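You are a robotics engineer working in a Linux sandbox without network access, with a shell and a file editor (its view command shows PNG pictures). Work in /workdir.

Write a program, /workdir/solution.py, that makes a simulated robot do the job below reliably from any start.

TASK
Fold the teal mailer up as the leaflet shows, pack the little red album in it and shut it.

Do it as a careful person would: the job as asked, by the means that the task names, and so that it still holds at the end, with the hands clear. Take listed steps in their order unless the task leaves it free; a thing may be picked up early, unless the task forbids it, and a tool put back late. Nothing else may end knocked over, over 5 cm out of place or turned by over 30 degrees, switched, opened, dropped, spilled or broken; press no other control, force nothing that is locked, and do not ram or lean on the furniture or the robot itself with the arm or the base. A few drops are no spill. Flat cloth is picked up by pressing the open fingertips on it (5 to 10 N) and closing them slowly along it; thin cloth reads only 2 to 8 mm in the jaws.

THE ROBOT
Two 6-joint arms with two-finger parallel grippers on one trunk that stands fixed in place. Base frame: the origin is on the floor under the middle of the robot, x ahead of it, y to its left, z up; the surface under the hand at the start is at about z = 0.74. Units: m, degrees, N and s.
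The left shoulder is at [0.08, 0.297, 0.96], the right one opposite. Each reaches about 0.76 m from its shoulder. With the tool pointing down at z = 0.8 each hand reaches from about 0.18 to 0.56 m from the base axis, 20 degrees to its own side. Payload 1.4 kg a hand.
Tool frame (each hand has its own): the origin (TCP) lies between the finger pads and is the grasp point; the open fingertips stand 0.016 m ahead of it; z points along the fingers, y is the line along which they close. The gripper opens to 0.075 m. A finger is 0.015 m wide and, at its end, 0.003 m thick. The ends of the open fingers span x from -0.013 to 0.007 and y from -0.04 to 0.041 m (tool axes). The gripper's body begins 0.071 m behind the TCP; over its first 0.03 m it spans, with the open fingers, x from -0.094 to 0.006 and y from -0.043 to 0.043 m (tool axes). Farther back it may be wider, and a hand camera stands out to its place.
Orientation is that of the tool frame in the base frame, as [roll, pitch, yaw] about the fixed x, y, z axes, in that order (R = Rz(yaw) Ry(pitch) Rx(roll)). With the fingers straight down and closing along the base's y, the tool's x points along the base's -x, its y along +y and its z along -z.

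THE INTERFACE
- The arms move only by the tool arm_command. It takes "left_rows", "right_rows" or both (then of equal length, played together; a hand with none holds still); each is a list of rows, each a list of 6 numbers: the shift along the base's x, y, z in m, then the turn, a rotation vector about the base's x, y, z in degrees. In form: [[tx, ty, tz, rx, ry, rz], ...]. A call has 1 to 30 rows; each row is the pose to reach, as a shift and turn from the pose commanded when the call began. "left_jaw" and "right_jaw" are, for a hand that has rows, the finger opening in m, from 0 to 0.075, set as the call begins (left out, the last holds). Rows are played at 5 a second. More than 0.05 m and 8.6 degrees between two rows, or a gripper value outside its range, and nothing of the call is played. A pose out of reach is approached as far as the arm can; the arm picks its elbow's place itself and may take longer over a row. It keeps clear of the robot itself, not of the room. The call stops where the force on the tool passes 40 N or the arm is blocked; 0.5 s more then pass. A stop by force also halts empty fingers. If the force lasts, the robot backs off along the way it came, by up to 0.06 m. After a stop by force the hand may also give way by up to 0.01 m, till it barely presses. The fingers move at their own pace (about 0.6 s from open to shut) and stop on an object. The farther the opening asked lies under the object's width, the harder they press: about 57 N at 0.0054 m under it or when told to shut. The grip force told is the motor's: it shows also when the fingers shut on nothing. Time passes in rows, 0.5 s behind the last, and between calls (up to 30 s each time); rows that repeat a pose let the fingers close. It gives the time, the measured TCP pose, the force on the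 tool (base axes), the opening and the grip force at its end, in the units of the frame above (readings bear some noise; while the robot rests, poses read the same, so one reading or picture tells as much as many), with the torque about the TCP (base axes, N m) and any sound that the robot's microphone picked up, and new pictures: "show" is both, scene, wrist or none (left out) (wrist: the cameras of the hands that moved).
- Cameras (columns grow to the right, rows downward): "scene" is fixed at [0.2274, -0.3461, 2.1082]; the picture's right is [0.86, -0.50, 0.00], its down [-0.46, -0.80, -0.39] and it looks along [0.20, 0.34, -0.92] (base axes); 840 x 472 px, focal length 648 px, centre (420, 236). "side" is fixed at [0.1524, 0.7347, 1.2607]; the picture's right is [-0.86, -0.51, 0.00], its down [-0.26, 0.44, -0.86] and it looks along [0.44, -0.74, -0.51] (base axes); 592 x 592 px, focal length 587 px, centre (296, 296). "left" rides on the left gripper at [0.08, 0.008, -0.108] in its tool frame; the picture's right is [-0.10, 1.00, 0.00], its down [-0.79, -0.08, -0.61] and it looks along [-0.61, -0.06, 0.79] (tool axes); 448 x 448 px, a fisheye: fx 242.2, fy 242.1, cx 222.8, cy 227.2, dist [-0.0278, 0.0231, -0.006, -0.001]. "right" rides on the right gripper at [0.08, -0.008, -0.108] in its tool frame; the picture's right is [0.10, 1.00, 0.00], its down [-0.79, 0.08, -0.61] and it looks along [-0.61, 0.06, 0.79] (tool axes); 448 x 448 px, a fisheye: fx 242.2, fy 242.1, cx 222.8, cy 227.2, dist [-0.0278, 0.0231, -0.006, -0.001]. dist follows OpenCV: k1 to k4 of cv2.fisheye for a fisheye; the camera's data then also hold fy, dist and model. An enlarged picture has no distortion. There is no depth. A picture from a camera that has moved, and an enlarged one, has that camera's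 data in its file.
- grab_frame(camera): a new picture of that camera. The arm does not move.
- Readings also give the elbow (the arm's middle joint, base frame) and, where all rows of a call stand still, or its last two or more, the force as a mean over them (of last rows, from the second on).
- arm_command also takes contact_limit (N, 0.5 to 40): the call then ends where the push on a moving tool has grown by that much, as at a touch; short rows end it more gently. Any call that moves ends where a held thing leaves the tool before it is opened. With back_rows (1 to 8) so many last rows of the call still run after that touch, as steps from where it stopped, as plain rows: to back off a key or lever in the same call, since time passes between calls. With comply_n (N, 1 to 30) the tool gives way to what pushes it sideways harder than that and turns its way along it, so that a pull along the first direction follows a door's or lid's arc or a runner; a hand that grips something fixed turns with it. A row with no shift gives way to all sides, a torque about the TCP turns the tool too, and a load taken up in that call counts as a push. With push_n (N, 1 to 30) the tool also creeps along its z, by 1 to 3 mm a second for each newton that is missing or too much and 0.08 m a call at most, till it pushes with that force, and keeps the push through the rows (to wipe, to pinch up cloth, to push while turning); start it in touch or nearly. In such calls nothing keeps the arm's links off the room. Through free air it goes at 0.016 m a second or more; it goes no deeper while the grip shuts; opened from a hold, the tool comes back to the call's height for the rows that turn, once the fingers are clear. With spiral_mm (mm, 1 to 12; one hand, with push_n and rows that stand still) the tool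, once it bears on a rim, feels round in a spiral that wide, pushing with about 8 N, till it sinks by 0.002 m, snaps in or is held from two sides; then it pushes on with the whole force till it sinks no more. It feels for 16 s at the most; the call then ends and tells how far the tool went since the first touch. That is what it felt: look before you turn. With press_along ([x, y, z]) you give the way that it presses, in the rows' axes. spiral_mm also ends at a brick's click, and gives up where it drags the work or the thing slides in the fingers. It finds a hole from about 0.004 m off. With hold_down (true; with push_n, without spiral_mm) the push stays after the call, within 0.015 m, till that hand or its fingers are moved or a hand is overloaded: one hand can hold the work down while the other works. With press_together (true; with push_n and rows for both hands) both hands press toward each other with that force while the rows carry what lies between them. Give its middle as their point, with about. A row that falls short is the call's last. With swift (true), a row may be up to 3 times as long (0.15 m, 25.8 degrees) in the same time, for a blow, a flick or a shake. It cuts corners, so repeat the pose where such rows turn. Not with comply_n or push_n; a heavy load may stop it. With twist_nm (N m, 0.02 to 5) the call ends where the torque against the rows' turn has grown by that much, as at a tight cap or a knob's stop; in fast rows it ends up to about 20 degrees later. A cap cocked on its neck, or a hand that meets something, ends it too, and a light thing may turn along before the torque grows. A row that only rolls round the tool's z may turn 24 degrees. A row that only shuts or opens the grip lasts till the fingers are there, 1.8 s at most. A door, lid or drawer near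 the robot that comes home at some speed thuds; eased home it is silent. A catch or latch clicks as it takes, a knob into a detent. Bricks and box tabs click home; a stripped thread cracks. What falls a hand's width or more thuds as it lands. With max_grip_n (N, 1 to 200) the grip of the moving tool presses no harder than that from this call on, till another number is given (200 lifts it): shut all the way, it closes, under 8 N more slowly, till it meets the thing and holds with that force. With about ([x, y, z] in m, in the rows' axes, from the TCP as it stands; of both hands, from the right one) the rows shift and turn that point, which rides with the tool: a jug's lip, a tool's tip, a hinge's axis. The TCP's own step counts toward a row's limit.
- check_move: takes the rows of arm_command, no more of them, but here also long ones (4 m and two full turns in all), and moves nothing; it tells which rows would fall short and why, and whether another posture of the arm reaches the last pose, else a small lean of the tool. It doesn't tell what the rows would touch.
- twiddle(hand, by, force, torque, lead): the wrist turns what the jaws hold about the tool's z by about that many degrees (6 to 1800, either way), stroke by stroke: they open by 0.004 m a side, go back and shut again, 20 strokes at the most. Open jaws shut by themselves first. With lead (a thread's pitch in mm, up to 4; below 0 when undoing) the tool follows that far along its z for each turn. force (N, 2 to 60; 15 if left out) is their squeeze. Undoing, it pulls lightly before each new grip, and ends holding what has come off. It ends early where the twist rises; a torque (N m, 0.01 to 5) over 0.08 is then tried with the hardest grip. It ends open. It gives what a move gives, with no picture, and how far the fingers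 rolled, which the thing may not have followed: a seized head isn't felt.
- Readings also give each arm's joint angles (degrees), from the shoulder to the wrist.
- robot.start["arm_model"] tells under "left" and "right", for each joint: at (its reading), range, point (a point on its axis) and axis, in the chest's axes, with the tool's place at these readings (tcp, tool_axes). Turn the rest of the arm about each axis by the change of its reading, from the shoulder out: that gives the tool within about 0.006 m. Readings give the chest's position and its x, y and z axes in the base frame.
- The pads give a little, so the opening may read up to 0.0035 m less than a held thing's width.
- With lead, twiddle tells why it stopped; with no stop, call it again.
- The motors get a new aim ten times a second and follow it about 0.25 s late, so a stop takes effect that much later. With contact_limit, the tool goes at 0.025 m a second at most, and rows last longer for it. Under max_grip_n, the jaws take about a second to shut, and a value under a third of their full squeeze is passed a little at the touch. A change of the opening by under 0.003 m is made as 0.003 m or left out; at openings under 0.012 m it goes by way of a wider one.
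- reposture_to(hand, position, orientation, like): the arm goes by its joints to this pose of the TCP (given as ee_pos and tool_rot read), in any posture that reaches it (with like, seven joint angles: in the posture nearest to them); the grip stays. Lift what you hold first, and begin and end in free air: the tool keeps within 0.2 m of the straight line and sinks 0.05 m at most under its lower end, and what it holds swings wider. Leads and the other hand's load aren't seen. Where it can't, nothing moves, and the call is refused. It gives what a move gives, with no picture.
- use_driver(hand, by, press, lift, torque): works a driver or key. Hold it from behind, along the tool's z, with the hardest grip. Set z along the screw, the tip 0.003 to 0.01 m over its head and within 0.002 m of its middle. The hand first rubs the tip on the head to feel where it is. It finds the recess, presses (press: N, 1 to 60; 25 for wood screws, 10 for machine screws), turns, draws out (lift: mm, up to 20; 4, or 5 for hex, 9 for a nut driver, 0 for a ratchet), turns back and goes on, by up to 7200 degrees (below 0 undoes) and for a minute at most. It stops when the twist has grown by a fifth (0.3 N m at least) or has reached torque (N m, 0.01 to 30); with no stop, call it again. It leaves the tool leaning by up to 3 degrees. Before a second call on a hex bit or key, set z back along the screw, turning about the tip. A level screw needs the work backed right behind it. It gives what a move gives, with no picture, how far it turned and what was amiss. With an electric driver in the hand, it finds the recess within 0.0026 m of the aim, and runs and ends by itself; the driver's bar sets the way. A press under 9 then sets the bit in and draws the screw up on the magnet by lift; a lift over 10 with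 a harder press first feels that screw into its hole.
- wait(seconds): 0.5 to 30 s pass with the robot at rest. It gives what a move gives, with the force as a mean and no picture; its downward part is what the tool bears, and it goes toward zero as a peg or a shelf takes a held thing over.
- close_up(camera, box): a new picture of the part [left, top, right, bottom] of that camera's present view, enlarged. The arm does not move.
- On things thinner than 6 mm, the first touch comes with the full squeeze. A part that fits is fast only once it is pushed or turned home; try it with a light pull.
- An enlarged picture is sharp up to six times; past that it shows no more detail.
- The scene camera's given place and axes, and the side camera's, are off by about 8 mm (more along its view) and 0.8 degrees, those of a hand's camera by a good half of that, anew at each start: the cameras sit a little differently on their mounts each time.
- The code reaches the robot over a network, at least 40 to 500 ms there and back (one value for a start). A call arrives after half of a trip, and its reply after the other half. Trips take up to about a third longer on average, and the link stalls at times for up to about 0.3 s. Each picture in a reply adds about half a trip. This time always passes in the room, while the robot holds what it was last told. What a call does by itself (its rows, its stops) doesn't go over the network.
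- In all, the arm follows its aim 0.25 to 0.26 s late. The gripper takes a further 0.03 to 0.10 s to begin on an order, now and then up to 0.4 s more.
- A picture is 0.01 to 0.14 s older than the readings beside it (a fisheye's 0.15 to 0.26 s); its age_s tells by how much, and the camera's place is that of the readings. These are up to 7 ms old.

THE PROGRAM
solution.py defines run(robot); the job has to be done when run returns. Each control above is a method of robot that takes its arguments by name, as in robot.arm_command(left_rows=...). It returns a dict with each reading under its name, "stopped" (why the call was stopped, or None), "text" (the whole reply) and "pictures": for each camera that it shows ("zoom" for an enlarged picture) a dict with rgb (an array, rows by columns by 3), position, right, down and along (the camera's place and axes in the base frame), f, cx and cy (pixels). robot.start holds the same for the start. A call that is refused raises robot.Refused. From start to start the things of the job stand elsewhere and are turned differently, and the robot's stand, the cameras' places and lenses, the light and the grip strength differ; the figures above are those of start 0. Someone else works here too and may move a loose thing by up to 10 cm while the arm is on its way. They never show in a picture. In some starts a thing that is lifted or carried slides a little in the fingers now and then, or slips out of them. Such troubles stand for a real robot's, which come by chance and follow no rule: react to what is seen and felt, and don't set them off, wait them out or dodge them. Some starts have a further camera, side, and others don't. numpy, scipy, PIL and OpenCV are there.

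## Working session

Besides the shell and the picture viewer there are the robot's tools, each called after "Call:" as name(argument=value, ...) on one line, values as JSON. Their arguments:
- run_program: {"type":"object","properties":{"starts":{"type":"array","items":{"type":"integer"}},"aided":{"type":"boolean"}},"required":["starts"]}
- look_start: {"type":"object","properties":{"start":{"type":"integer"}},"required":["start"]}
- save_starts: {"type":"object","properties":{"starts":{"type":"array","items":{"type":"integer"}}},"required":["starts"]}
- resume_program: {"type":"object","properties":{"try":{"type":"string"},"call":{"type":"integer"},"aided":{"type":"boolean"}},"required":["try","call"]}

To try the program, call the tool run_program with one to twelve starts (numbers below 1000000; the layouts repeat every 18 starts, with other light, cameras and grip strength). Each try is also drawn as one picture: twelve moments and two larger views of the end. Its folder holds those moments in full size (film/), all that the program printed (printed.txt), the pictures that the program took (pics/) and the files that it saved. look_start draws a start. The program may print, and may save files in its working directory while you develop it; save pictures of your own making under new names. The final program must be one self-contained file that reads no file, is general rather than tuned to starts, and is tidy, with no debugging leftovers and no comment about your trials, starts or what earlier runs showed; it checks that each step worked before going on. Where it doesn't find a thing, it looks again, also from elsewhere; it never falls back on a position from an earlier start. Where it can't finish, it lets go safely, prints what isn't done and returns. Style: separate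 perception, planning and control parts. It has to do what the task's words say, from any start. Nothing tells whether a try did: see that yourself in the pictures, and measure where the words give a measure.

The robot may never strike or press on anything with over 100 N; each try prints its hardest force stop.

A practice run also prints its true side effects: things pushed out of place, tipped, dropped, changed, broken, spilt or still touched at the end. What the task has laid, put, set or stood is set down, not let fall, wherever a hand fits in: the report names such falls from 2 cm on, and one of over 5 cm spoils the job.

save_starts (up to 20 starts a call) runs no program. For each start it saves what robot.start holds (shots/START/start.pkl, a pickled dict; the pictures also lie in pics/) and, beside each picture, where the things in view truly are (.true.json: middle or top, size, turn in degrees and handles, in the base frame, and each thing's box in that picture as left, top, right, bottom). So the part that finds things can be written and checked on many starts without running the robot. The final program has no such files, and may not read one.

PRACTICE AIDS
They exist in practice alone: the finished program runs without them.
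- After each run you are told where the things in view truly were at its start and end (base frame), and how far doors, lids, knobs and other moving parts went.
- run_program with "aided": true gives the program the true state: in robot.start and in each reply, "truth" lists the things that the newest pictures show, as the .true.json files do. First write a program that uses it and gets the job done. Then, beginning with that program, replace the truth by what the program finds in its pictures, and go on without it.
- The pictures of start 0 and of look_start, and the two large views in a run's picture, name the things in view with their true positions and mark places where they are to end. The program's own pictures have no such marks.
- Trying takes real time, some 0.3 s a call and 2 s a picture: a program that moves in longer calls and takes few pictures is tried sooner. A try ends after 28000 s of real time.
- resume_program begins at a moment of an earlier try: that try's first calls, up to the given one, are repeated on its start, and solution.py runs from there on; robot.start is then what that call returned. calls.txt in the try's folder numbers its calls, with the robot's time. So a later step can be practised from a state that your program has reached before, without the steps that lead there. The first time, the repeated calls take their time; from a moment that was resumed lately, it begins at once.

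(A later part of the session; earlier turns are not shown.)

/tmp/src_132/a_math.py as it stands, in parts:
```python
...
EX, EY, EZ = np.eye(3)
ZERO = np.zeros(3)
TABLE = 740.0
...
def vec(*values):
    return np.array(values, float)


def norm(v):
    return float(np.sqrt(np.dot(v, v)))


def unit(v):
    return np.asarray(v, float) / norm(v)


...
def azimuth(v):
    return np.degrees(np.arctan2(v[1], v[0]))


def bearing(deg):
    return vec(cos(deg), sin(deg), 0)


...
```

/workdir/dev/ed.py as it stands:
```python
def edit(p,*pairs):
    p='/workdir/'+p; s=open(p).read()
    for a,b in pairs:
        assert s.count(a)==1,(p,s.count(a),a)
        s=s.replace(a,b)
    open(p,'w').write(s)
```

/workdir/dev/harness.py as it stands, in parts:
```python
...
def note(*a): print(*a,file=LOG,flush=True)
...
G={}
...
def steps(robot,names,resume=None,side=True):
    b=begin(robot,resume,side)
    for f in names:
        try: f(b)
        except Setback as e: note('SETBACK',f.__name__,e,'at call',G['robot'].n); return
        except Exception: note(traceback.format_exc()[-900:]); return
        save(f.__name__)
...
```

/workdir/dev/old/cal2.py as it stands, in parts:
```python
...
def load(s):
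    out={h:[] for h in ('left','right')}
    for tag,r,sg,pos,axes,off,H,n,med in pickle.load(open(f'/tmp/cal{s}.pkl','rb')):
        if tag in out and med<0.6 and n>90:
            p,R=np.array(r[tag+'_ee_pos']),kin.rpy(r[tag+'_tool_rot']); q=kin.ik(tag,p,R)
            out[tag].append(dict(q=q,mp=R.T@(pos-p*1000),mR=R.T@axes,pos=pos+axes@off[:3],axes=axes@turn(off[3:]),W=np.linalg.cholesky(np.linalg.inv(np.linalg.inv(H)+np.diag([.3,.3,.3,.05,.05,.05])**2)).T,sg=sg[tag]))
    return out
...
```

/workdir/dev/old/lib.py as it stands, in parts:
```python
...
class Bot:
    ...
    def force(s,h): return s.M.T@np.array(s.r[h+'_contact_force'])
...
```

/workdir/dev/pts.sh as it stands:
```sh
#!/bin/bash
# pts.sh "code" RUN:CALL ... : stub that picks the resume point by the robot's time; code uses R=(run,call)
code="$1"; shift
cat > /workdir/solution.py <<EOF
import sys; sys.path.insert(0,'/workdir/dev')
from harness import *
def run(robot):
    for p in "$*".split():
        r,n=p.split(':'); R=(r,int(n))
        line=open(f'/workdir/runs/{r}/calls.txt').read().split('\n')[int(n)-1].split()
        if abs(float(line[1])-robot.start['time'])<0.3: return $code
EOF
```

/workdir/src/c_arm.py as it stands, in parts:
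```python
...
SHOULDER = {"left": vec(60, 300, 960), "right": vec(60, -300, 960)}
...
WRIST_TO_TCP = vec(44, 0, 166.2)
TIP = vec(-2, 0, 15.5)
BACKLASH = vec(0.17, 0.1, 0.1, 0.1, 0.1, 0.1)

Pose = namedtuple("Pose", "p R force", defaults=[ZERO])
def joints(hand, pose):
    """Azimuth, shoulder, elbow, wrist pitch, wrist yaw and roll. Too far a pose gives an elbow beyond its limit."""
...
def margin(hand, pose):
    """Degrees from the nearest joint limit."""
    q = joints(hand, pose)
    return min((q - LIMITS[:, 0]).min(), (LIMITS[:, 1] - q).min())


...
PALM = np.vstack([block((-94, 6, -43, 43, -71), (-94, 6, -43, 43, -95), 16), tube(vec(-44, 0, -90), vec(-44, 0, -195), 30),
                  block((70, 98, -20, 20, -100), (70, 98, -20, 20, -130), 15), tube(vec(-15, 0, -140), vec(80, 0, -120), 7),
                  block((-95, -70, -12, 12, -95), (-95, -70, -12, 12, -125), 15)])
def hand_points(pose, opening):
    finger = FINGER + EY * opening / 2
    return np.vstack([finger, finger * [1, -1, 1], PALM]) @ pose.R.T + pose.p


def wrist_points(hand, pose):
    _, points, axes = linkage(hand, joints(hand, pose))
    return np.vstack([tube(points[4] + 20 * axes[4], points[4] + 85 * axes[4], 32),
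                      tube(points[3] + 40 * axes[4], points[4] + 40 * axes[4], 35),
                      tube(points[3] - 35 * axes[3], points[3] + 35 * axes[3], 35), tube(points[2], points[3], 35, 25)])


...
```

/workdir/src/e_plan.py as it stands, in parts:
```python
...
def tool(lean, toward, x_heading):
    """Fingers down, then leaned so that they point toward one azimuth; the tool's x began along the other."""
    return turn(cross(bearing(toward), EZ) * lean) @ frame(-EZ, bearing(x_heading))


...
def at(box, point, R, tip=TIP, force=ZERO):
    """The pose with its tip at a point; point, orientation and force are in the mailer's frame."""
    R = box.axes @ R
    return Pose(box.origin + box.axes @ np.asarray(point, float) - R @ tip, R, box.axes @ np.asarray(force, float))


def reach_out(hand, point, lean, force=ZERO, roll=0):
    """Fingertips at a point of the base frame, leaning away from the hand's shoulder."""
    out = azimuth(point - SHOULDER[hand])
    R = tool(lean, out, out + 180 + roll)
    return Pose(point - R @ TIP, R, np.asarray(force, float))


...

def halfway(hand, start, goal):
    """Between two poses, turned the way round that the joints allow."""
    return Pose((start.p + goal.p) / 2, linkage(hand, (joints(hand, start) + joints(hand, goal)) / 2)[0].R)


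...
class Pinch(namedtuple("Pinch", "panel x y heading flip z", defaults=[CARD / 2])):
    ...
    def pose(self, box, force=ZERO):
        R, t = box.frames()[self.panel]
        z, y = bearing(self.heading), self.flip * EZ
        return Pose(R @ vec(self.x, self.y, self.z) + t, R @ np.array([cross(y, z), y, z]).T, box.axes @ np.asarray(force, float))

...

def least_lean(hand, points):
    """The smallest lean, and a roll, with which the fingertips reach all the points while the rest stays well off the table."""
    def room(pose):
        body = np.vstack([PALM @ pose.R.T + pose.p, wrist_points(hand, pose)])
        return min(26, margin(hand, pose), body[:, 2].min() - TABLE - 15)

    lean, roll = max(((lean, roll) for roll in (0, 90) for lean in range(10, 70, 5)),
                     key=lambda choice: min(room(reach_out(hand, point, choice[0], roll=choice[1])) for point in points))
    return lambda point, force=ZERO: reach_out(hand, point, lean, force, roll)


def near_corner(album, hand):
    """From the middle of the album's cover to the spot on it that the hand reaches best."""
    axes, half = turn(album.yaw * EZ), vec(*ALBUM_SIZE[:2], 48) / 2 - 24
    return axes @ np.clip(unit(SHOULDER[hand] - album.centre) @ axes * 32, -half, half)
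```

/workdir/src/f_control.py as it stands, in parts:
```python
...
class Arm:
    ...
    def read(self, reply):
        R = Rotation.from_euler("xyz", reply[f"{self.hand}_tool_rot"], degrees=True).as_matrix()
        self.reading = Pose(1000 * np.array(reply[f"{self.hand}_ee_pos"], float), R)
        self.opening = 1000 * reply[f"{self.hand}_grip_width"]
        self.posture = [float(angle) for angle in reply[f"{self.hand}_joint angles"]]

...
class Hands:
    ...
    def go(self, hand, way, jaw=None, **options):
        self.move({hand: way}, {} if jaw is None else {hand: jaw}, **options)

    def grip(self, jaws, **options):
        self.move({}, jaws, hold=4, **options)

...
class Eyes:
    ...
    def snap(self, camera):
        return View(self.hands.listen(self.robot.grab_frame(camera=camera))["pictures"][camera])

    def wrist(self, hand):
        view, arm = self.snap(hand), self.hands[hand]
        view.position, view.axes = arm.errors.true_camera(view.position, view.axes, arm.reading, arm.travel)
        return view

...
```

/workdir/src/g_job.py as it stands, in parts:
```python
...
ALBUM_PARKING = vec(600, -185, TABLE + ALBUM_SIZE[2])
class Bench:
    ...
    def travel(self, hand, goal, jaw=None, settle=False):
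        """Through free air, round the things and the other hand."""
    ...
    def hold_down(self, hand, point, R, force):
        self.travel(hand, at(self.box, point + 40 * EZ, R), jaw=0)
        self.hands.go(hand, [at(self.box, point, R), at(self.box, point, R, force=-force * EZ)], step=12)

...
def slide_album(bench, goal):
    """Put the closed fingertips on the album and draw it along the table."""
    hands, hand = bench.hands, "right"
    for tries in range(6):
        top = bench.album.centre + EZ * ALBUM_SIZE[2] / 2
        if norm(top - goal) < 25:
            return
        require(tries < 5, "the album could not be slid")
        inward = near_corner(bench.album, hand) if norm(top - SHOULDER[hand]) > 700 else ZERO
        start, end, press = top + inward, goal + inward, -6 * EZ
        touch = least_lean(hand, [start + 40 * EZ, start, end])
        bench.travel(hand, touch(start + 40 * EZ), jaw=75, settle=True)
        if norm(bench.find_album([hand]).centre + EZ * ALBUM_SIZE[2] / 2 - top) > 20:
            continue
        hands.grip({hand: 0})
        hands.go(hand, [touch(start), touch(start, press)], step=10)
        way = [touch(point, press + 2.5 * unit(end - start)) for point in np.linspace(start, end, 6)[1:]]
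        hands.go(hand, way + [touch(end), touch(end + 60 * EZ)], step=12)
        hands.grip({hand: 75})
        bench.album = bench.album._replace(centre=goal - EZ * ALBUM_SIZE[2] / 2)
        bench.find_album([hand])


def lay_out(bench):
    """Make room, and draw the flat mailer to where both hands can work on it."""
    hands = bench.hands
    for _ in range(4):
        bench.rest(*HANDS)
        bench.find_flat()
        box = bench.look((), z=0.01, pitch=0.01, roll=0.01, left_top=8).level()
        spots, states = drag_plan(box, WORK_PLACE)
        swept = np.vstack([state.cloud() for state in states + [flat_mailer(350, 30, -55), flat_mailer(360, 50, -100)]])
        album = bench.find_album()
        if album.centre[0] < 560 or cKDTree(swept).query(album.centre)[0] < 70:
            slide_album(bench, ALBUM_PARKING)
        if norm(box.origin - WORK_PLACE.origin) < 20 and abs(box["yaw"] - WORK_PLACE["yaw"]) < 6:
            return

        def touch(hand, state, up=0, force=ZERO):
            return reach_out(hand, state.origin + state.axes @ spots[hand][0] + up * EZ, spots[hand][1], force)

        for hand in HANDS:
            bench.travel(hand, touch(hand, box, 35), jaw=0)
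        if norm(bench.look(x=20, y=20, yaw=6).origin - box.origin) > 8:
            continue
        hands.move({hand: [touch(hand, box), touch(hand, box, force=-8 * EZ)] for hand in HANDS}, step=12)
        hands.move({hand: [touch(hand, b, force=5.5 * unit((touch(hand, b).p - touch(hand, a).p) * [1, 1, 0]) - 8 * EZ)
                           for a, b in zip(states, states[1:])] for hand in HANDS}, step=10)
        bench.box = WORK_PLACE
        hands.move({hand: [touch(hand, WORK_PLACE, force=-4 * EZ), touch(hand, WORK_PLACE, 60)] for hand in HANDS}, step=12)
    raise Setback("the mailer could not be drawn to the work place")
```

```bash
cd /workdir; python - <<'E'
import sys; sys.path.insert(0,'dev')
from ed import edit
edit('src/e_plan.py',('''def halfway(hand''','''def landing(pose):
    """The last millimetres down to a pose that bears on something, slowly, and only then its force."""
    return [Pose(pose.p + up * EZ, pose.R) for up in (12, 8, 4, 0)] + [pose]


def halfway(hand'''))
edit('src/g_job.py',("[at(self.box, point, R), at(self.box, point, R, force=-force * EZ)], step=12)","landing(at(self.box, point, R, force=-force * EZ)), step=12)"),
("[touch(start), touch(start, press)], step=10)","landing(touch(start, press)), step=10)"),
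("{hand: [touch(hand, box), touch(hand, box, force=-8 * EZ)] for hand in HANDS}","{hand: landing(touch(hand, box, force=-8 * EZ)) for hand in HANDS}"))
E
dev/pts.sh 'stages(robot,8,9,resume=R)' 132_start312:430 132_start313:404 132_start319:402; grep "set_mailer_aside done" runs/132_start319/notes.txt
```

```text
=== set_mailer_aside done at call 402
```

Call:
resume_program(try="132_start312", call=430, aided=true)

```text
start 312: the program ran to its end; ended at 961 s after 81 calls; force stops 2, the hardest at 40 N; side effects: none; picture: runs/139_start312/film.png
truly, at the start (base frame, m): teal mailer middle [0.409, 0.111, 0.741], turned -58.0 degrees; little red album middle [0.742, -0.103, 0.751], turned 19.0 degrees; teal mailer inside top [0.413, 0.113, 0.743], turned -58.0 degrees; teal mailer left outer wall middle [0.347, 0.213, 0.741], turned to -0.0 degrees (shut 90.0, open 0.0); teal mailer left wall top middle [0.331, 0.239, 0.741], turned to 0.0 degrees (shut 90.0, open 0.0); teal mailer left inner wall middle [0.316, 0.264, 0.741], turned to 0.0 degrees (shut 90.0, open 0.0); teal mailer left front ear middle [0.277, 0.166, 0.741], turned to -0.0 degrees (shut 90.0, open 0.0); teal mailer left back ear middle [0.421, 0.254, 0.741], turned to 0.0 degrees (shut 90.0, open 0.0); teal mailer front wall middle [0.337, 0.066, 0.741], turned to 0.0 degrees (shut 90.0, open 0.0); teal mailer back wall middle [0.482, 0.156, 0.741], turned to -0.0 degrees (shut 90.0, open 0.0); teal mailer left lid wing middle [0.502, 0.287, 0.741], turned to 0.0 degrees (shut 90.0, open 0.0); teal mailer lid middle [0.554, 0.199, 0.741], turned to -0.0 degrees (shut 90.0, open 0.0); teal mailer right outer wall middle [0.472, 0.009, 0.741], turned to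 -0.0 degrees (shut 90.0, open 0.0); teal mailer right front ear middle [0.398, -0.032, 0.741], turned to -0.0 degrees (shut 90.0, open 0.0); teal mailer right back ear middle [0.542, 0.056, 0.741], turned to 0.0 degrees (shut 90.0, open 0.0); teal mailer right wall top middle [0.488, -0.017, 0.741], turned to 0.0 degrees (shut 90.0, open 0.0)
truly, at the end (base frame, m): teal mailer middle [0.393, 0.083, 0.741], turned -90.0 degrees; little red album middle [0.396, 0.08, 0.754], turned 1.0 degrees; teal mailer inside top [0.397, 0.083, 0.743], turned -90.0 degrees; teal mailer lid middle [0.453, 0.083, 0.852], turned to 0.3 degrees (shut 90.0, open 0.0); teal mailer tuck flap middle [0.453, 0.083, 0.932], turned to 0.8 degrees (shut 90.0, open 0.0); teal mailer right lid wing middle [0.453, -0.018, 0.853], turned to 0.9 degrees (shut 90.0, open 0.0); teal mailer right wall top middle [0.393, -0.008, 0.795], turned to 86.8 degrees (shut 90.0, open 0.0); teal mailer right inner wall middle [0.393, -0.004, 0.769], turned to 92.4 degrees (shut 90.0, open 0.0); teal mailer right front ear middle [0.36, -0.008, 0.767], turned to 89.5 degrees (shut 90.0, open 0.0); teal mailer right outer wall middle [0.393, -0.011, 0.768], turned to 89.5 degrees (shut 90.0, open 0.0); teal mailer front wall middle [0.333, 0.082, 0.768], turned to 89.3 degrees (shut 90.0, open 0.0); teal mailer right back ear middle [0.427, -0.007, 0.767], turned to 89.5 degrees (shut 90.0, open 0.0); teal mailer back wall middle [0.452, 0.083, 0.768], turned to 89.4 degrees (shut 90.0, open 0.0); teal mailer left wall top middle [0.392, 0.173, 0.794], turned to 92.5 degrees (shut 90.0, open 0.0); teal mailer left lid wing middle [0.451, 0.184, 0.853], turned to 1.1 degrees (shut 90.0, open 0.0); teal mailer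 left inner wall middle [0.392, 0.169, 0.768], turned to 86.8 degrees (shut 90.0, open 0.0)
truly, parts that move: teal mailer left outer wall turns from 90 (shut) to 0 (open) degrees: -0 at the start, -0.1 to 90.5 on the way, 89.5 at the end; teal mailer left wall top turns from 90 (shut) to 0 (open) degrees: 0 at the start, 0 to 97.3 on the way, 92.5 at the end; teal mailer left inner wall turns from 90 (shut) to 0 (open) degrees: 0 at the start, -0.5 to 110.5 on the way, 86.8 at the end; teal mailer left front ear turns from 90 (shut) to 0 (open) degrees: -0 at the start, -8.4 to 147.3 on the way, 89.5 at the end; teal mailer left back ear turns from 90 (shut) to 0 (open) degrees: 0 at the start, -10.6 to 154.9 on the way, 89.5 at the end; teal mailer front wall turns from 90 (shut) to 0 (open) degrees: 0 at the start, 0 to 138.6 on the way, 89.3 at the end; teal mailer back wall turns from 90 (shut) to 0 (open) degrees: -0 at the start, -0 to 92.5 on the way, 89.4 at the end; teal mailer left lid wing turns from 90 (shut) to 0 (open) degrees: 0 at the start, -3.3 to 2.8 on the way, 1.1 at the end
```

```bash
cd /workdir; d=$(ls -d runs/* | tail -1); echo $d; grep -v "look" $d/notes.txt | sed -E 's/ +/ /g; s/array//g' | cut -c1-150
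```

```text
runs/139_start312
=== set_mailer_aside done at call 430
 [432] album (([ 736., -102., 751.]), 19) (([0., 1.]), 0)
 [438] album (([ 736., -102., 751.]), 19) (([-0.6, 0.9]), 0)
 ! 441 ['stopped in row 5 (right hand): the force on the tool passed its limit at 40 N (the readings are from after the stop); the commanded pose is n
SETBACK pack_album stopped in row 5 (right hand): the force on the tool passed its limit at 40 N (the readings are from after the stop); the commanded
=== recover done at call 448
 [450] album (([ 733., -104., 751.]), 19) (([0.3, 0.5]), 0)
 [456] album (([ 733., -104., 751.]), 18) (([-0.6, 0.2]), -1)
 [463] album (([ 727., -106., 751.]), 19) (([-0.6, -0.2]), 0)
 [469] album (([ 725., -107., 751.]), 20) (([-2.1, -0.7]), 1)
 [476] album (([ 488., -167., 751.]), 20) (([0.8, 0.4]), 0)
 [480] album (([ 488., -167., 751.]), 20) (([ 0.5, -0.2]), 0)
 [485] album r [252 103 13] e=[0 4 4] F=[-1 0 4] w=55.4
 [497] above r [ 3 1 87] e=[-1 0 4] F=[ 3 -2 -1] w=55.4
 [498] peek above: rt=87 f=89 b=89 li=87
 [503] down r [ 5 2 18] e=[ 1 -3 -2] F=[ 0 -1 6] w=55.4
 [511] album (([389., 82., 754.]), 2) (([-1.2, 1.9]), 1)
 album in box (([ 2., 3., 13.]), np.float64(1.1399780205916272))
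=== pack_album done at call 511
```

```bash
cd /workdir; python - <<'E'
import sys; sys.path.insert(0,'dev')
from ed import edit
edit('src/g_job.py',("""        hands.go(hand, way + [touch(end), touch(end + 60 * EZ)], step=12)
""","""        say('pressed', hand)
        hands.go(hand, way[0], step=4, hold=0)
        say('drawn', hand)
        hands.go(hand, way[1:] + [touch(end), touch(end + 60 * EZ)], step=12)
"""))
E
```

```text
(no output)
```

Call:
resume_program(try="132_start312", call=430, aided=true)

```text
start 312: the program ran to its end; ended at 1318 s after 224 calls; force stops 3, the hardest at 40 N; side effects: none; picture: runs/140_start312/film.png
truly, at the start (base frame, m): teal mailer middle [0.409, 0.111, 0.741], turned -58.0 degrees; little red album middle [0.742, -0.103, 0.751], turned 19.0 degrees; teal mailer inside top [0.413, 0.113, 0.743], turned -58.0 degrees; teal mailer left outer wall middle [0.347, 0.213, 0.741], turned to -0.0 degrees (shut 90.0, open 0.0); teal mailer left wall top middle [0.331, 0.239, 0.741], turned to 0.0 degrees (shut 90.0, open 0.0); teal mailer left inner wall middle [0.316, 0.264, 0.741], turned to 0.0 degrees (shut 90.0, open 0.0); teal mailer left front ear middle [0.277, 0.166, 0.741], turned to -0.0 degrees (shut 90.0, open 0.0); teal mailer left back ear middle [0.421, 0.254, 0.741], turned to 0.0 degrees (shut 90.0, open 0.0); teal mailer front wall middle [0.337, 0.066, 0.741], turned to 0.0 degrees (shut 90.0, open 0.0); teal mailer back wall middle [0.482, 0.156, 0.741], turned to -0.0 degrees (shut 90.0, open 0.0); teal mailer left lid wing middle [0.502, 0.287, 0.741], turned to 0.0 degrees (shut 90.0, open 0.0); teal mailer lid middle [0.554, 0.199, 0.741], turned to -0.0 degrees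 (shut 90.0, open 0.0); teal mailer right outer wall middle [0.472, 0.009, 0.741], turned to -0.0 degrees (shut 90.0, open 0.0); teal mailer right front ear middle [0.398, -0.032, 0.741], turned to -0.0 degrees (shut 90.0, open 0.0); teal mailer right back ear middle [0.542, 0.056, 0.741], turned to 0.0 degrees (shut 90.0, open 0.0); teal mailer right wall top middle [0.488, -0.017, 0.741], turned to 0.0 degrees (shut 90.0, open 0.0)
truly, at the end (base frame, m): teal mailer middle [0.393, 0.083, 0.741], turned -90.0 degrees; little red album middle [0.738, -0.105, 0.751], turned 20.0 degrees; teal mailer inside top [0.397, 0.083, 0.743], turned -90.0 degrees; teal mailer right lid wing middle [0.453, -0.018, 0.853], turned to 0.9 degrees (shut 90.0, open 0.0); teal mailer right back ear middle [0.427, -0.007, 0.767], turned to 89.5 degrees (shut 90.0, open 0.0); teal mailer left wall top middle [0.392, 0.173, 0.794], turned to 92.5 degrees (shut 90.0, open 0.0); teal mailer left lid wing middle [0.451, 0.184, 0.853], turned to 1.1 degrees (shut 90.0, open 0.0); teal mailer left outer wall middle [0.392, 0.176, 0.768], turned to 89.5 degrees (shut 90.0, open 0.0); teal mailer left inner wall middle [0.392, 0.169, 0.768], turned to 86.8 degrees (shut 90.0, open 0.0); teal mailer back wall middle [0.452, 0.083, 0.768], turned to 89.3 degrees (shut 90.0, open 0.0); teal mailer right outer wall middle [0.393, -0.011, 0.768], turned to 89.5 degrees (shut 90.0, open 0.0); teal mailer right inner wall middle [0.393, -0.004, 0.769], turned to 92.4 degrees (shut 90.0, open 0.0); teal mailer right wall top middle [0.393, -0.008, 0.795], turned to 86.8 degrees (shut 90.0, open 0.0); teal mailer lid middle [0.453, 0.083, 0.852], turned to 0.3 degrees (shut 90.0, open 0.0); teal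 mailer front wall middle [0.333, 0.082, 0.768], turned to 89.3 degrees (shut 90.0, open 0.0); teal mailer tuck flap middle [0.453, 0.083, 0.932], turned to 0.8 degrees (shut 90.0, open 0.0)
truly, parts that move: teal mailer left outer wall turns from 90 (shut) to 0 (open) degrees: -0 at the start, -0 to 89.5 on the way, 89.5 at the end; teal mailer left wall top turns from 90 (shut) to 0 (open) degrees: 0 at the start, 0 to 92.5 on the way, 92.5 at the end; teal mailer left inner wall turns from 90 (shut) to 0 (open) degrees: 0 at the start, 0 to 86.8 on the way, 86.8 at the end; teal mailer left front ear turns from 90 (shut) to 0 (open) degrees: -0 at the start, -0 to -0 on the way, -0 at the end; teal mailer left back ear turns from 90 (shut) to 0 (open) degrees: 0 at the start, 0 to 0 on the way, 0 at the end; teal mailer front wall turns from 90 (shut) to 0 (open) degrees: 0 at the start, 0 to 89.3 on the way, 89.3 at the end; teal mailer back wall turns from 90 (shut) to 0 (open) degrees: -0 at the start, -0 to 89.3 on the way, 89.3 at the end; teal mailer left lid wing turns from 90 (shut) to 0 (open) degrees: 0 at the start, 0 to 1.1 on the way, 1.1 at the end
```

```bash
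cd /workdir; d=$(ls -d runs/* | tail -1); echo $d; grep -v "look" $d/notes.txt | sed -E 's/ +/ /g; s/array//g' | cut -c1-150
```

```text
runs/140_start312
=== set_mailer_aside done at call 430
 [432] album (([ 736., -102., 751.]), 19) (([0.3, 0.9]), 0)
 [435] album (([ 735., -103., 751.]), 18) (([-0.9, 0.7]), -1)
 [437] pressed r [190 341 21] e=[ 2 -2 -5] F=[ 1 -4 7] w=0.0
 [438] drawn r [212 281 0] e=[ 12 -13 -25] F=[-1 6 1] w=0.0
 [442] album (([ 735., -103., 751.]), 18) (([-1.1, 0.2]), -1)
 [446] album (([ 736., -103., 751.]), 19) (([-0.6, 0.4]), 0)
 [448] pressed r [193 339 21] e=[ 3 -3 -4] F=[-1 -2 6] w=0.0
 ! 449 ['stopped in row 8 (right hand): the force on the tool passed its limit at 40 N (the readings are from after the stop); the commanded pose is n
SETBACK pack_album stopped in row 8 (right hand): the force on the tool passed its limit at 40 N (the readings are from after the stop); the commanded
=== recover done at call 456
 [458] album (([ 736., -103., 751.]), 18) (([0.6, 0.4]), -1)
 [462] album (([ 735., -103., 751.]), 19) (([ 0.3, -0. ]), 0)
 [464] pressed r [191 341 21] e=[ 1 -2 -5] F=[ 0 -1 7] w=0.0
 [465] drawn r [209 285 0] e=[ 7 -9 -25] F=[-1 6 2] w=0.0
 [469] album (([ 736., -103., 751.]), 19) (([0.6, 0.5]), 0)
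 [475] album (([ 736., -103., 751.]), 19) (([0.7, 0.4]), 0)
 [477] pressed r [191 341 22] e=[ 1 -2 -4] F=[ 1 -6 6] w=0.0
 [478] drawn r [213 281 1] e=[ 12 -12 -24] F=[-1 5 3] w=0.0
 [482] album (([ 735., -103., 751.]), 18) (([-0.1, 0.1]), -1)
 [488] album (([ 735., -103., 751.]), 20) (([0.3, 0.3]), 1)
 [490] pressed r [194 343 21] e=[ 4 1 -5] F=[ 2 -6 8] w=0.0
 [491] drawn r [213 284 0] e=[ 12 -9 -25] F=[-1 6 3] w=0.0
 [495] album (([ 734., -103., 751.]), 18) (([-1.5, 0.8]), -1)
 [500] album (([ 733., -104., 751.]), 19) (([-2. , 0.7]), 0)
 [502] pressed r [189 342 21] e=[-1 1 -5] F=[ 2 -5 6] w=0.0
 [503] drawn r [210 283 0] e=[ 8 -9 -25] F=[-1 6 3] w=0.0
 [507] album (([ 734., -104., 751.]), 18) (([-0.8, 0.5]), -1)
 [511] album (([ 734., -104., 751.]), 18) (([-0.9, 0.3]), -1)
 [513] pressed r [192 341 21] e=[ 1 -1 -5] F=[ 1 -5 8] w=0.0
 [514] drawn r [212 284 0] e=[ 10 -8 -25] F=[-1 6 2] w=0.0
 [518] album (([ 734., -104., 751.]), 18) (([-0.4, 0.7]), -1)
SETBACK pack_album the album could not be slid
=== recover done at call 525
 [527] album (([ 735., -104., 751.]), 20) (([0.9, 0.3]), 1)
 [533] album (([ 734., -103., 751.]), 19) (([0.2, 1.2]), 0)
 [535] pressed r [192 340 21] e=[ 1 -2 -4] F=[ 0 -3 7] w=0.0
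 [536] drawn r [210 284 0] e=[ 9 -9 -25] F=[-1 6 2] w=0.0
 [540] album (([ 734., -104., 751.]), 18) (([-0.3, 0.2]), -1)
 [544] album (([ 733., -104., 751.]), 18) (([-0.6, 0.4]), -1)
 [546] pressed r [192 345 21] e=[ 1 3 -5] F=[ 2 -6 7] w=0.0
 [547] drawn r [211 286 0] e=[ 9 -6 -25] F=[-2 6 2] w=0.0
 [551] album (([ 734., -103., 751.]), 18) (([-0.1, 0.8]), -1)
 [557] album (([ 735., -104., 751.]), 19) (([0.5, 0.6]), 0)
 [559] pressed r [191 338 22] e=[ 1 -3 -4] F=[ 0 -1 6] w=0.0
 [560] drawn r [215 279 0] e=[ 13 -13 -24] F=[-2 6 2] w=0.0
 [564] album (([ 733., -104., 751.]), 19) (([-1.5, -0. ]), 0)
 [569] album (([ 734., -104., 751.]), 19) (([-0.3, 0.4]), 0)
 [571] pressed r [191 341 21] e=[ 0 1 -5] F=[ 2 -7 9] w=0.0
 [572] drawn r [213 281 0] e=[ 11 -10 -25] F=[0 5 2] w=0.0
 [576] album (([ 733., -104., 751.]), 20) (([-0.9, 0.1]), 1)
 [579] album (([ 733., -104., 751.]), 20) (([-1.4, 0.4]), 1)
 [581] pressed r [193 338 21] e=[ 2 -2 -4] F=[ 0 -2 6] w=0.0
 [582] drawn r [214 282 0] e=[ 12 -9 -25] F=[-2 5 3] w=0.0
 [586] album (([ 734., -104., 751.]), 20) (([-0.2, 0.4]), 1)
SETBACK pack_album the album could not be slid
=== recover done at call 593
 [595] album (([ 734., -103., 751.]), 20) (([-0.2, 0.7]), 1)
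 [599] album (([ 733., -104., 751.]), 19) (([-1.4, -0.1]), 0)
 [601] pressed r [190 339 21] e=[ 1 -2 -4] F=[ 1 -4 8] w=0.0
 ! 602 ['stopped in row 9 (right hand): the force on the tool passed its limit at 40 N (the readings are from after the stop); the commanded pose is n
SETBACK pack_album stopped in row 9 (right hand): the force on the tool passed its limit at 40 N (the readings are from after the stop); the commanded
=== recover done at call 609
 [611] album (([ 734., -104., 751.]), 20) (([-0.1, 0.1]), 1)
 [616] album (([ 733., -104., 751.]), 18) (([-1. , -0.2]), -1)
 [618] pressed r [191 342 21] e=[ 0 1 -4] F=[ 1 -3 5] w=0.0
 [619] drawn r [209 282 0] e=[ 8 -10 -25] F=[-2 6 2] w=0.0
 [623] album (([ 733., -104., 751.]), 19) (([0.1, 0.4]), -1)
 [627] album (([ 733., -104., 751.]), 20) (([-0.2, -0. ]), 0)
 [629] pressed r [192 338 21] e=[ 1 -2 -4] F=[ 1 -5 7] w=0.0
 [630] drawn r [211 281 0] e=[ 10 -10 -25] F=[-2 5 2] w=0.0
 [634] album (([ 734., -104., 751.]), 20) (([0.6, 0.9]), 0)
 [638] album (([ 733., -104., 751.]), 20) (([-0.2, 0.7]), 0)
 [640] pressed r [189 342 21] e=[-1 1 -5] F=[ 1 -2 7] w=0.0
 [641] drawn r [212 284 0] e=[ 10 -7 -25] F=[-1 6 4] w=0.0
 [645] album (([ 732., -104., 751.]), 20) (([-0.9, 0.7]), 0)
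 [651] album (([ 731., -105., 751.]), 19) (([-2., 0.]), -1)
 [653] pressed r [194 341 21] e=[ 3 2 -4] F=[ 0 -4 7] w=0.0
 ! 654 ['stopped in row 9 (right hand): the force on the tool passed its limit at 40 N (the readings are from after the stop); the commanded pose is n
SETBACK pack_album stopped in row 9 (right hand): the force on the tool passed its limit at 40 N (the readings are from after the stop); the commanded
GAVE UP stopped in row 9 (right hand): the force on the tool passed its limit at 40 N (the readings are from after the stop); the commanded pose is no
```

```bash
cd /workdir; python - <<'E'
import sys; sys.path.insert(0,'src')
from g_job import *
import json,glob
for p in ((700,-112),(715,-108),(730,-104),(742,-103)):
    s=vec(*p,762); print(p,end=' ')
    for lean in (45,50,55,60,65,70):
        q=reach_out('right',s,lean); J=joints('right',q); cam=(PALM@q.R.T+q.p)[:,2].min()-TABLE; wr=wrist_points('right',q)[:,2].min()-TABLE
        print(f'| L{lean} e{J[2]:.0f} m{margin("right",q):.0f} c{cam:.0f} w{wr:.0f}',end=' ')
    print()
out=[]
for st in range(18):
    T=json.load(open(glob.glob(f'shots/{st}/**/*scene*.true.json',recursive=True)[0])); T=T if isinstance(T,list) else T.get('things',T)
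    m=[t for t in T if t['name']=='little red album']
    if m: out.append((st,[round(1000*c) for c in m[0]['centre'][:2]],m[0]['yaw']))
print(out)
E
ls runs/140_start312/pics | grep -c side; ls runs/138_start312/film; ls runs/138_start312/pics | tail -3
```

```text
(700, -112) | L45 e46 m24 c33 w172 | L50 e58 m36 c20 w166 | L55 e67 m45 c6 w159 | L60 e73 m51 c-7 w151 | L65 e78 m53 c-20 w134 | L70 e82 m50 c-32 w115 
(715, -108) | L45 e29 m7 c33 w172 | L50 e48 m26 c20 w166 | L55 e58 m36 c6 w159 | L60 e66 m44 c-7 w151 | L65 e72 m50 c-20 w134 | L70 e76 m49 c-32 w115 
(730, -104) | L45 e9 m-13 c33 w212 | L50 e33 m11 c20 w166 | L55 e48 m26 c6 w159 | L60 e58 m36 c-7 w151 | L65 e64 m42 c-20 w134 | L70 e69 m46 c-32 w115 
(742, -103) | L45 e3 m-19 c33 w212 | L50 e12 m-10 c20 w205 | L55 e38 m16 c6 w159 | L60 e50 m28 c-7 w151 | L65 e58 m36 c-20 w134 | L70 e63 m41 c-32 w115 
[(0, [526, -137], -45.0), (1, [543, -35], -164.0), (2, [642, -91], -81.0), (3, [428, -156], 89.0), (4, [632, -110], 34.0), (5, [686, -102], -71.0), (6, [742, -103], 19.0), (7, [427, -145], -20.0), (8, [653, -64], -2.0), (9, [377, -146], 106.0), (10, [571, -74], 17.0), (11, [438, -213], -110.0), (12, [630, -173], -137.0), (13, [497, -177], -78.0), (14, [632, -148], -163.0), (15, [551, -60], 160.0), (16, [651, -20], 111.0), (17, [368, -132], 30.0)]
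0
00_0s.png
01_33s.png
02_85s.png
03_120s.png
04_178s.png
05_225s.png
06_319s.png
07_403s.png
08_570s.png
09_703s.png
10_913s.png
11_973s.png
548_zoom.png
549_right.json
549_right.png
```

```bash
cd /workdir; grep -n "roll=\|, roll" src/[e-j]*.py | grep -v "look\|tipped\|but(" ; python - <<'E'
import sys; sys.path.insert(0,'dev')
from ed import edit
s=open('src/e_plan.py').read()
a=s.index('def least_lean'); b=s.index('def near_corner')
s=s[:a]+'''def least_lean(hand, points):
    """The smallest lean with which the fingertips' lower corner reaches all the points while the hand stays off the table."""
    def room(pose):
        return min(26, margin(hand, pose), 1.5 * (hand_points(pose, 0)[-len(PALM):, 2].min() - TABLE))

    lean = max(range(10, 60, 2), key=lambda lean: min(room(reach_out(hand, point, lean, tip=TIP_CORNER)) for point in points))
    return lambda point, force=ZERO: reach_out(hand, point, lean, force, TIP_CORNER)


'''+s[b:]
s=s.replace("hand_points(pose, 0)[-len(PALM):, 2].min() - TABLE","(PALM @ pose.R.T + pose.p)[:, 2].min() - TABLE")
open('src/e_plan.py','w').write(s)
edit('src/e_plan.py',("force=ZERO, roll=0):","force=ZERO, tip=TIP):"),("""    R = tool(lean, out, out + 180 + roll)
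    return Pose(point - R @ TIP, R""","""    R = tool(lean, out, out + 180)
    return Pose(point - R @ tip, R"""))
edit('src/c_arm.py',("TIP = vec(-2, 0, 15.5)\n","TIP, TIP_CORNER = vec(-2, 0, 15.5), vec(5, 0, 16)\n"))
sys.path.insert(0,'src')
from g_job import *
for p in ((614,-181),(641,-151),(686,-102),(657,-20),(732,-103),(745,-100),(760,-100),(370,-146)):
    s=vec(*p,762); e=vec(490,-160,762) if p[0]>560 else ALBUM_PARKING; t=least_lean('right',[s+40*EZ,s,e]); P=t(s); R=P.R; print(p,round(norm(s-SHOULDER['right'])),'lean',np.degrees(np.arccos(-R[2,2])).round(),[round(margin('right',t(q))) for q in (s+40*EZ,s,e)],round((PALM@R.T+P.p)[:,2].min()-TABLE))
E
```

```text
src/e_plan.py:25:def reach_out(hand, point, lean, force=ZERO, roll=0):
src/e_plan.py:166:    lean, roll = max(((lean, roll) for roll in (0, 90) for lean in range(10, 70, 5)),
src/e_plan.py:167:                     key=lambda choice: min(room(reach_out(hand, point, choice[0], roll=choice[1])) for point in points))
src/e_plan.py:168:    return lambda point, force=ZERO: reach_out(hand, point, lean, force, roll)
src/g_job.py:62:        usual = dict(x=5, y=5, z=0.7, yaw=2, pitch=0.7, roll=0.7, **{name: 2.5 for name in HINGES if name not in self.locked})
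(614, -181) 600 lean 26.0 [30, 34, 72] 85
(641, -151) 632 lean 32.0 [26, 30, 64] 71
(686, -102) 686 lean 46.0 [29, 31, 48] 36
(657, -20) 688 lean 46.0 [27, 29, 48] 36
(732, -103) 728 lean 54.0 [18, 19, 40] 15
(745, -100) 741 lean 56.0 [11, 11, 38] 10
(760, -100) 754 lean 58.0 [-9, -9, 37] 5
(370, -146) 399 lean 22.0 [50, 47, 32] 95
```

Call:
resume_program(try="132_start312", call=430, aided=true)

```text
start 312: the program ran to its end; ended at 1031 s after 106 calls; force stops 5, the hardest at 40 N; side effects: none; picture: runs/141_start312/film.png
truly, at the start (base frame, m): teal mailer middle [0.409, 0.111, 0.741], turned -58.0 degrees; little red album middle [0.742, -0.103, 0.751], turned 19.0 degrees; teal mailer inside top [0.413, 0.113, 0.743], turned -58.0 degrees; teal mailer left outer wall middle [0.347, 0.213, 0.741], turned to -0.0 degrees (shut 90.0, open 0.0); teal mailer left wall top middle [0.331, 0.239, 0.741], turned to 0.0 degrees (shut 90.0, open 0.0); teal mailer left inner wall middle [0.316, 0.264, 0.741], turned to 0.0 degrees (shut 90.0, open 0.0); teal mailer left front ear middle [0.277, 0.166, 0.741], turned to -0.0 degrees (shut 90.0, open 0.0); teal mailer left back ear middle [0.421, 0.254, 0.741], turned to 0.0 degrees (shut 90.0, open 0.0); teal mailer front wall middle [0.337, 0.066, 0.741], turned to 0.0 degrees (shut 90.0, open 0.0); teal mailer back wall middle [0.482, 0.156, 0.741], turned to -0.0 degrees (shut 90.0, open 0.0); teal mailer left lid wing middle [0.502, 0.287, 0.741], turned to 0.0 degrees (shut 90.0, open 0.0); teal mailer lid middle [0.554, 0.199, 0.741], turned to -0.0 degrees (shut 90.0, open 0.0); teal mailer right outer wall middle [0.472, 0.009, 0.741], turned to -0.0 degrees (shut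 90.0, open 0.0); teal mailer right front ear middle [0.398, -0.032, 0.741], turned to -0.0 degrees (shut 90.0, open 0.0); teal mailer right back ear middle [0.542, 0.056, 0.741], turned to 0.0 degrees (shut 90.0, open 0.0); teal mailer right wall top middle [0.488, -0.017, 0.741], turned to 0.0 degrees (shut 90.0, open 0.0)
truly, at the end (base frame, m): teal mailer middle [0.393, 0.083, 0.741], turned -90.0 degrees; little red album middle [0.742, -0.103, 0.751], turned 19.0 degrees; teal mailer inside top [0.397, 0.083, 0.743], turned -90.0 degrees; teal mailer right lid wing middle [0.453, -0.018, 0.853], turned to 0.9 degrees (shut 90.0, open 0.0); teal mailer left wall top middle [0.392, 0.173, 0.794], turned to 92.5 degrees (shut 90.0, open 0.0); teal mailer left lid wing middle [0.451, 0.184, 0.853], turned to 1.1 degrees (shut 90.0, open 0.0); teal mailer left outer wall middle [0.392, 0.176, 0.768], turned to 89.5 degrees (shut 90.0, open 0.0); teal mailer left inner wall middle [0.392, 0.169, 0.768], turned to 86.8 degrees (shut 90.0, open 0.0); teal mailer back wall middle [0.452, 0.083, 0.768], turned to 89.3 degrees (shut 90.0, open 0.0); teal mailer right outer wall middle [0.393, -0.011, 0.768], turned to 89.5 degrees (shut 90.0, open 0.0); teal mailer right inner wall middle [0.393, -0.004, 0.769], turned to 92.4 degrees (shut 90.0, open 0.0); teal mailer right wall top middle [0.393, -0.008, 0.795], turned to 86.8 degrees (shut 90.0, open 0.0); teal mailer lid middle [0.453, 0.083, 0.852], turned to 0.3 degrees (shut 90.0, open 0.0); teal mailer tuck flap middle [0.453, 0.083, 0.932], turned to 0.8 degrees (shut 90.0, open 0.0); teal mailer front wall middle [0.333, 0.082, 0.768], turned to 89.3 degrees (shut 90.0, open 0.0)
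truly, parts that move: teal mailer left outer wall turns from 90 (shut) to 0 (open) degrees: -0 at the start, -0 to 89.5 on the way, 89.5 at the end; teal mailer left wall top turns from 90 (shut) to 0 (open) degrees: 0 at the start, 0 to 92.5 on the way, 92.5 at the end; teal mailer left inner wall turns from 90 (shut) to 0 (open) degrees: 0 at the start, 0 to 86.8 on the way, 86.8 at the end; teal mailer left front ear turns from 90 (shut) to 0 (open) degrees: -0 at the start, -0 to -0 on the way, -0 at the end; teal mailer left back ear turns from 90 (shut) to 0 (open) degrees: 0 at the start, 0 to 89.5 on the way, 89.5 at the end; teal mailer front wall turns from 90 (shut) to 0 (open) degrees: 0 at the start, 0 to 89.3 on the way, 89.3 at the end; teal mailer back wall turns from 90 (shut) to 0 (open) degrees: -0 at the start, -0 to 89.3 on the way, 89.3 at the end; teal mailer left lid wing turns from 90 (shut) to 0 (open) degrees: 0 at the start, 0 to 1.1 on the way, 1.1 at the end
```

```bash
cd /workdir; d=$(ls -d runs/* | tail -1); echo $d; grep -v "look" $d/notes.txt | sed -E 's/ +/ /g; s/array//g' | cut -c1-120 | head -24
```

```text
runs/141_start312
=== set_mailer_aside done at call 430
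 [432] album (([ 736., -102., 751.]), 19) (([0.3, 0.9]), 0)
 [435] album (([ 736., -101., 751.]), 20) (([-0.1, 2.1]), 1)
 [437] pressed r [189 346 27] e=[ 2 -1 -4] F=[ 0 -3 6] w=0.0
 [438] drawn r [207 284 6] e=[ 8 -13 -25] F=[-1 6 1] w=0.0
 [442] album (([ 736., -103., 751.]), 18) (([-0.1, 0.6]), -1)
 [448] album (([ 736., -102., 751.]), 19) (([-0.3, 1.6]), 0)
 [450] pressed r [191 345 28] e=[ 2 -2 -4] F=[ 1 -5 5] w=0.0
 ! 451 ['stopped in row 8 (right hand): the force on the tool passed its limit at 40 N (the readings are from after the 
SETBACK pack_album stopped in row 8 (right hand): the force on the tool passed its limit at 40 N (the readings are from 
=== recover done at call 458
 [460] album (([ 736., -103., 751.]), 18) (([0.2, 0.3]), -1)
 [466] album (([ 736., -101., 751.]), 19) (([-0. , 1.8]), 0)
 [468] pressed r [186 347 28] e=[-3 -1 -4] F=[ 3 -4 5] w=0.0
 ! 469 ['stopped in row 7 (right hand): the force on the tool passed its limit at 40 N (the readings are from after the 
SETBACK pack_album stopped in row 7 (right hand): the force on the tool passed its limit at 40 N (the readings are from 
=== recover done at call 476
 [478] album (([ 737., -103., 751.]), 19) (([0.5, 0.6]), 0)
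 [484] album (([ 737., -101., 751.]), 19) (([0.5, 1.9]), 0)
 [486] pressed r [191 346 27] e=[ 2 -2 -4] F=[ 0 -3 7] w=0.0
 ! 487 ['stopped in row 8 (right hand): the force on the tool passed its limit at 40 N (the readings are from after the 
SETBACK pack_album stopped in row 8 (right hand): the force on the tool passed its limit at 40 N (the readings are from 
=== recover done at call 494
 [496] album (([ 737., -103., 751.]), 19) (([0.5, 0.6]), 0)
```

```bash
cd /workdir; cat > solution.py <<'E'
import sys; sys.path.insert(0,'/workdir/dev')
from harness import *
def probe(bench):
    hands,hand=bench.hands,'right'; R=G['robot']
    def truth():
        bench.eyes.wrist(hand); bench.eyes.snap('scene'); t=R.truth['little red album']; return np.array(t['centre'])*1000+[*G['off'][:2],0],t['yaw'],t['tilt'],R.n-t['n']
    c,yaw,*_=truth()
    for i,(lean,roll,w) in enumerate(((43,0,0),(46,0,0),(49,0,0),(52,0,0),(50,20,55),(50,35,36),(50,-35,36),(50,12,75),(45,45,0))):
        out=azimuth(c-SHOULDER[hand]); Rm=tool(lean,out,out+180+roll); up=np.sign(Rm[2,1]) if w else 0
        tip=vec(5,up*w/2,16); side=unit(-up*Rm[:,1]*[1,1,0]) if w else ZERO
        top=c+11*EZ+side*max(0,51-w*cos(roll))*(w>0); d=bearing(out)*(-1 if c[0]>665 else 1); end=top+15*d
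        touch=lambda p,f=ZERO: Pose(p-Rm@tip,Rm,f)
        bench.travel(hand,touch(top+40*EZ),jaw=w,settle=True); hands[hand].contact=tip
        hands.go(hand,landing(touch(top,-6*EZ)),step=10); p0=hands[hand].pose; p0=p0.p+p0.R@tip
        hands.go(hand,touch(end,-6*EZ+2.5*d),step=4); p1=hands[hand].pose; p1=p1.p+p1.R@tip
        hands.go(hand,[touch(end),touch(end+60*EZ)],step=12); hands.grip({hand:75}); c2,yaw2,tilt,age=truth()
        note(lean,roll,w,'z',p0[2].round(),p1[2].round(),'finger',((p1-p0)@d).round(),'album',((c2-c)@d).round(),yaw2-yaw,tilt,age); c,yaw=c2,yaw2
def run(robot): steps(robot,[probe],resume=('132_start312',486))
E
```

```text
(no output)
```

Call:
resume_program(try="132_start312", call=486, aided=true)

```text
start 312: the program ran to its end; ended at 937 s after 2 calls; force stops 0; side effects: none; picture: runs/142_start312/film.png
truly, at the start (base frame, m): teal mailer middle [0.409, 0.111, 0.741], turned -58.0 degrees; little red album middle [0.742, -0.103, 0.751], turned 19.0 degrees; teal mailer inside top [0.413, 0.113, 0.743], turned -58.0 degrees; teal mailer left outer wall middle [0.347, 0.213, 0.741], turned to -0.0 degrees (shut 90.0, open 0.0); teal mailer left wall top middle [0.331, 0.239, 0.741], turned to 0.0 degrees (shut 90.0, open 0.0); teal mailer left inner wall middle [0.316, 0.264, 0.741], turned to 0.0 degrees (shut 90.0, open 0.0); teal mailer left front ear middle [0.277, 0.166, 0.741], turned to -0.0 degrees (shut 90.0, open 0.0); teal mailer left back ear middle [0.421, 0.254, 0.741], turned to 0.0 degrees (shut 90.0, open 0.0); teal mailer front wall middle [0.337, 0.066, 0.741], turned to 0.0 degrees (shut 90.0, open 0.0); teal mailer back wall middle [0.482, 0.156, 0.741], turned to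 -0.0 degrees (shut 90.0, open 0.0); teal mailer left lid wing middle [0.502, 0.287, 0.741], turned to 0.0 degrees (shut 90.0, open 0.0); teal mailer lid middle [0.554, 0.199, 0.741], turned to -0.0 degrees (shut 90.0, open 0.0); teal mailer right outer wall middle [0.472, 0.009, 0.741], turned to -0.0 degrees (shut 90.0, open 0.0); teal mailer right front ear middle [0.398, -0.032, 0.741], turned to -0.0 degrees (shut 90.0, open 0.0); teal mailer right back ear middle [0.542, 0.056, 0.741], turned to 0.0 degrees (shut 90.0, open 0.0); teal mailer right wall top middle [0.488, -0.017, 0.741], turned to 0.0 degrees (shut 90.0, open 0.0)
truly, at the end (base frame, m): 
truly, parts that move: teal mailer left outer wall turns from 90 (shut) to 0 (open) degrees: -0 at the start, -0 to -0 on the way, -0 at the end; teal mailer left wall top turns from 90 (shut) to 0 (open) degrees: 0 at the start, 0 to 0 on the way, 0 at the end; teal mailer left inner wall turns from 90 (shut) to 0 (open) degrees: 0 at the start, 0 to 0 on the way, 0 at the end; teal mailer left front ear turns from 90 (shut) to 0 (open) degrees: -0 at the start, -0 to -0 on the way, -0 at the end; teal mailer left back ear turns from 90 (shut) to 0 (open) degrees: 0 at the start, 0 to 0 on the way, 0 at the end; teal mailer front wall turns from 90 (shut) to 0 (open) degrees: 0 at the start, 0 to 0 on the way, 0 at the end; teal mailer back wall turns from 90 (shut) to 0 (open) degrees: -0 at the start, -0 to -0 on the way, -0 at the end; teal mailer left lid wing turns from 90 (shut) to 0 (open) degrees: 0 at the start, 0 to 0 on the way, 0 at the end
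```

```bash
cd /workdir; d=$(ls -d runs/* | tail -1); echo $d; cut -c1-150 $d/notes.txt
```

```text
runs/142_start312
Traceback (most recent call last):
  File "/workdir/dev/harness.py", line 86, in steps
    try: f(b)
         ~^^^
  File "solution.py", line 7, in probe
    c,yaw,*_=truth()
             ~~~~~^^
  File "solution.py", line 6, in truth
    bench.eyes.wrist(hand); bench.eyes.snap('scene'); t=R.truth['little red album']; return np.array(t['centre'])*1000+[*G['off'][:2],0],t['yaw'],t['t
                                                        ~~~~~~~^^^^^^^^^^^^^^^^^^^^
KeyError: 'little red album'
```

```bash
cd /workdir; sed -i "s/    c,yaw,\*_=truth()/    c,yaw=vec(670,-124,751),-165/" solution.py; sed -i "s/touch(end+60\*EZ)\],step=12); hands.grip/touch(end+60*EZ-60*bearing(out))],step=12); hands.grip/" solution.py
```

```text
(no output)
```

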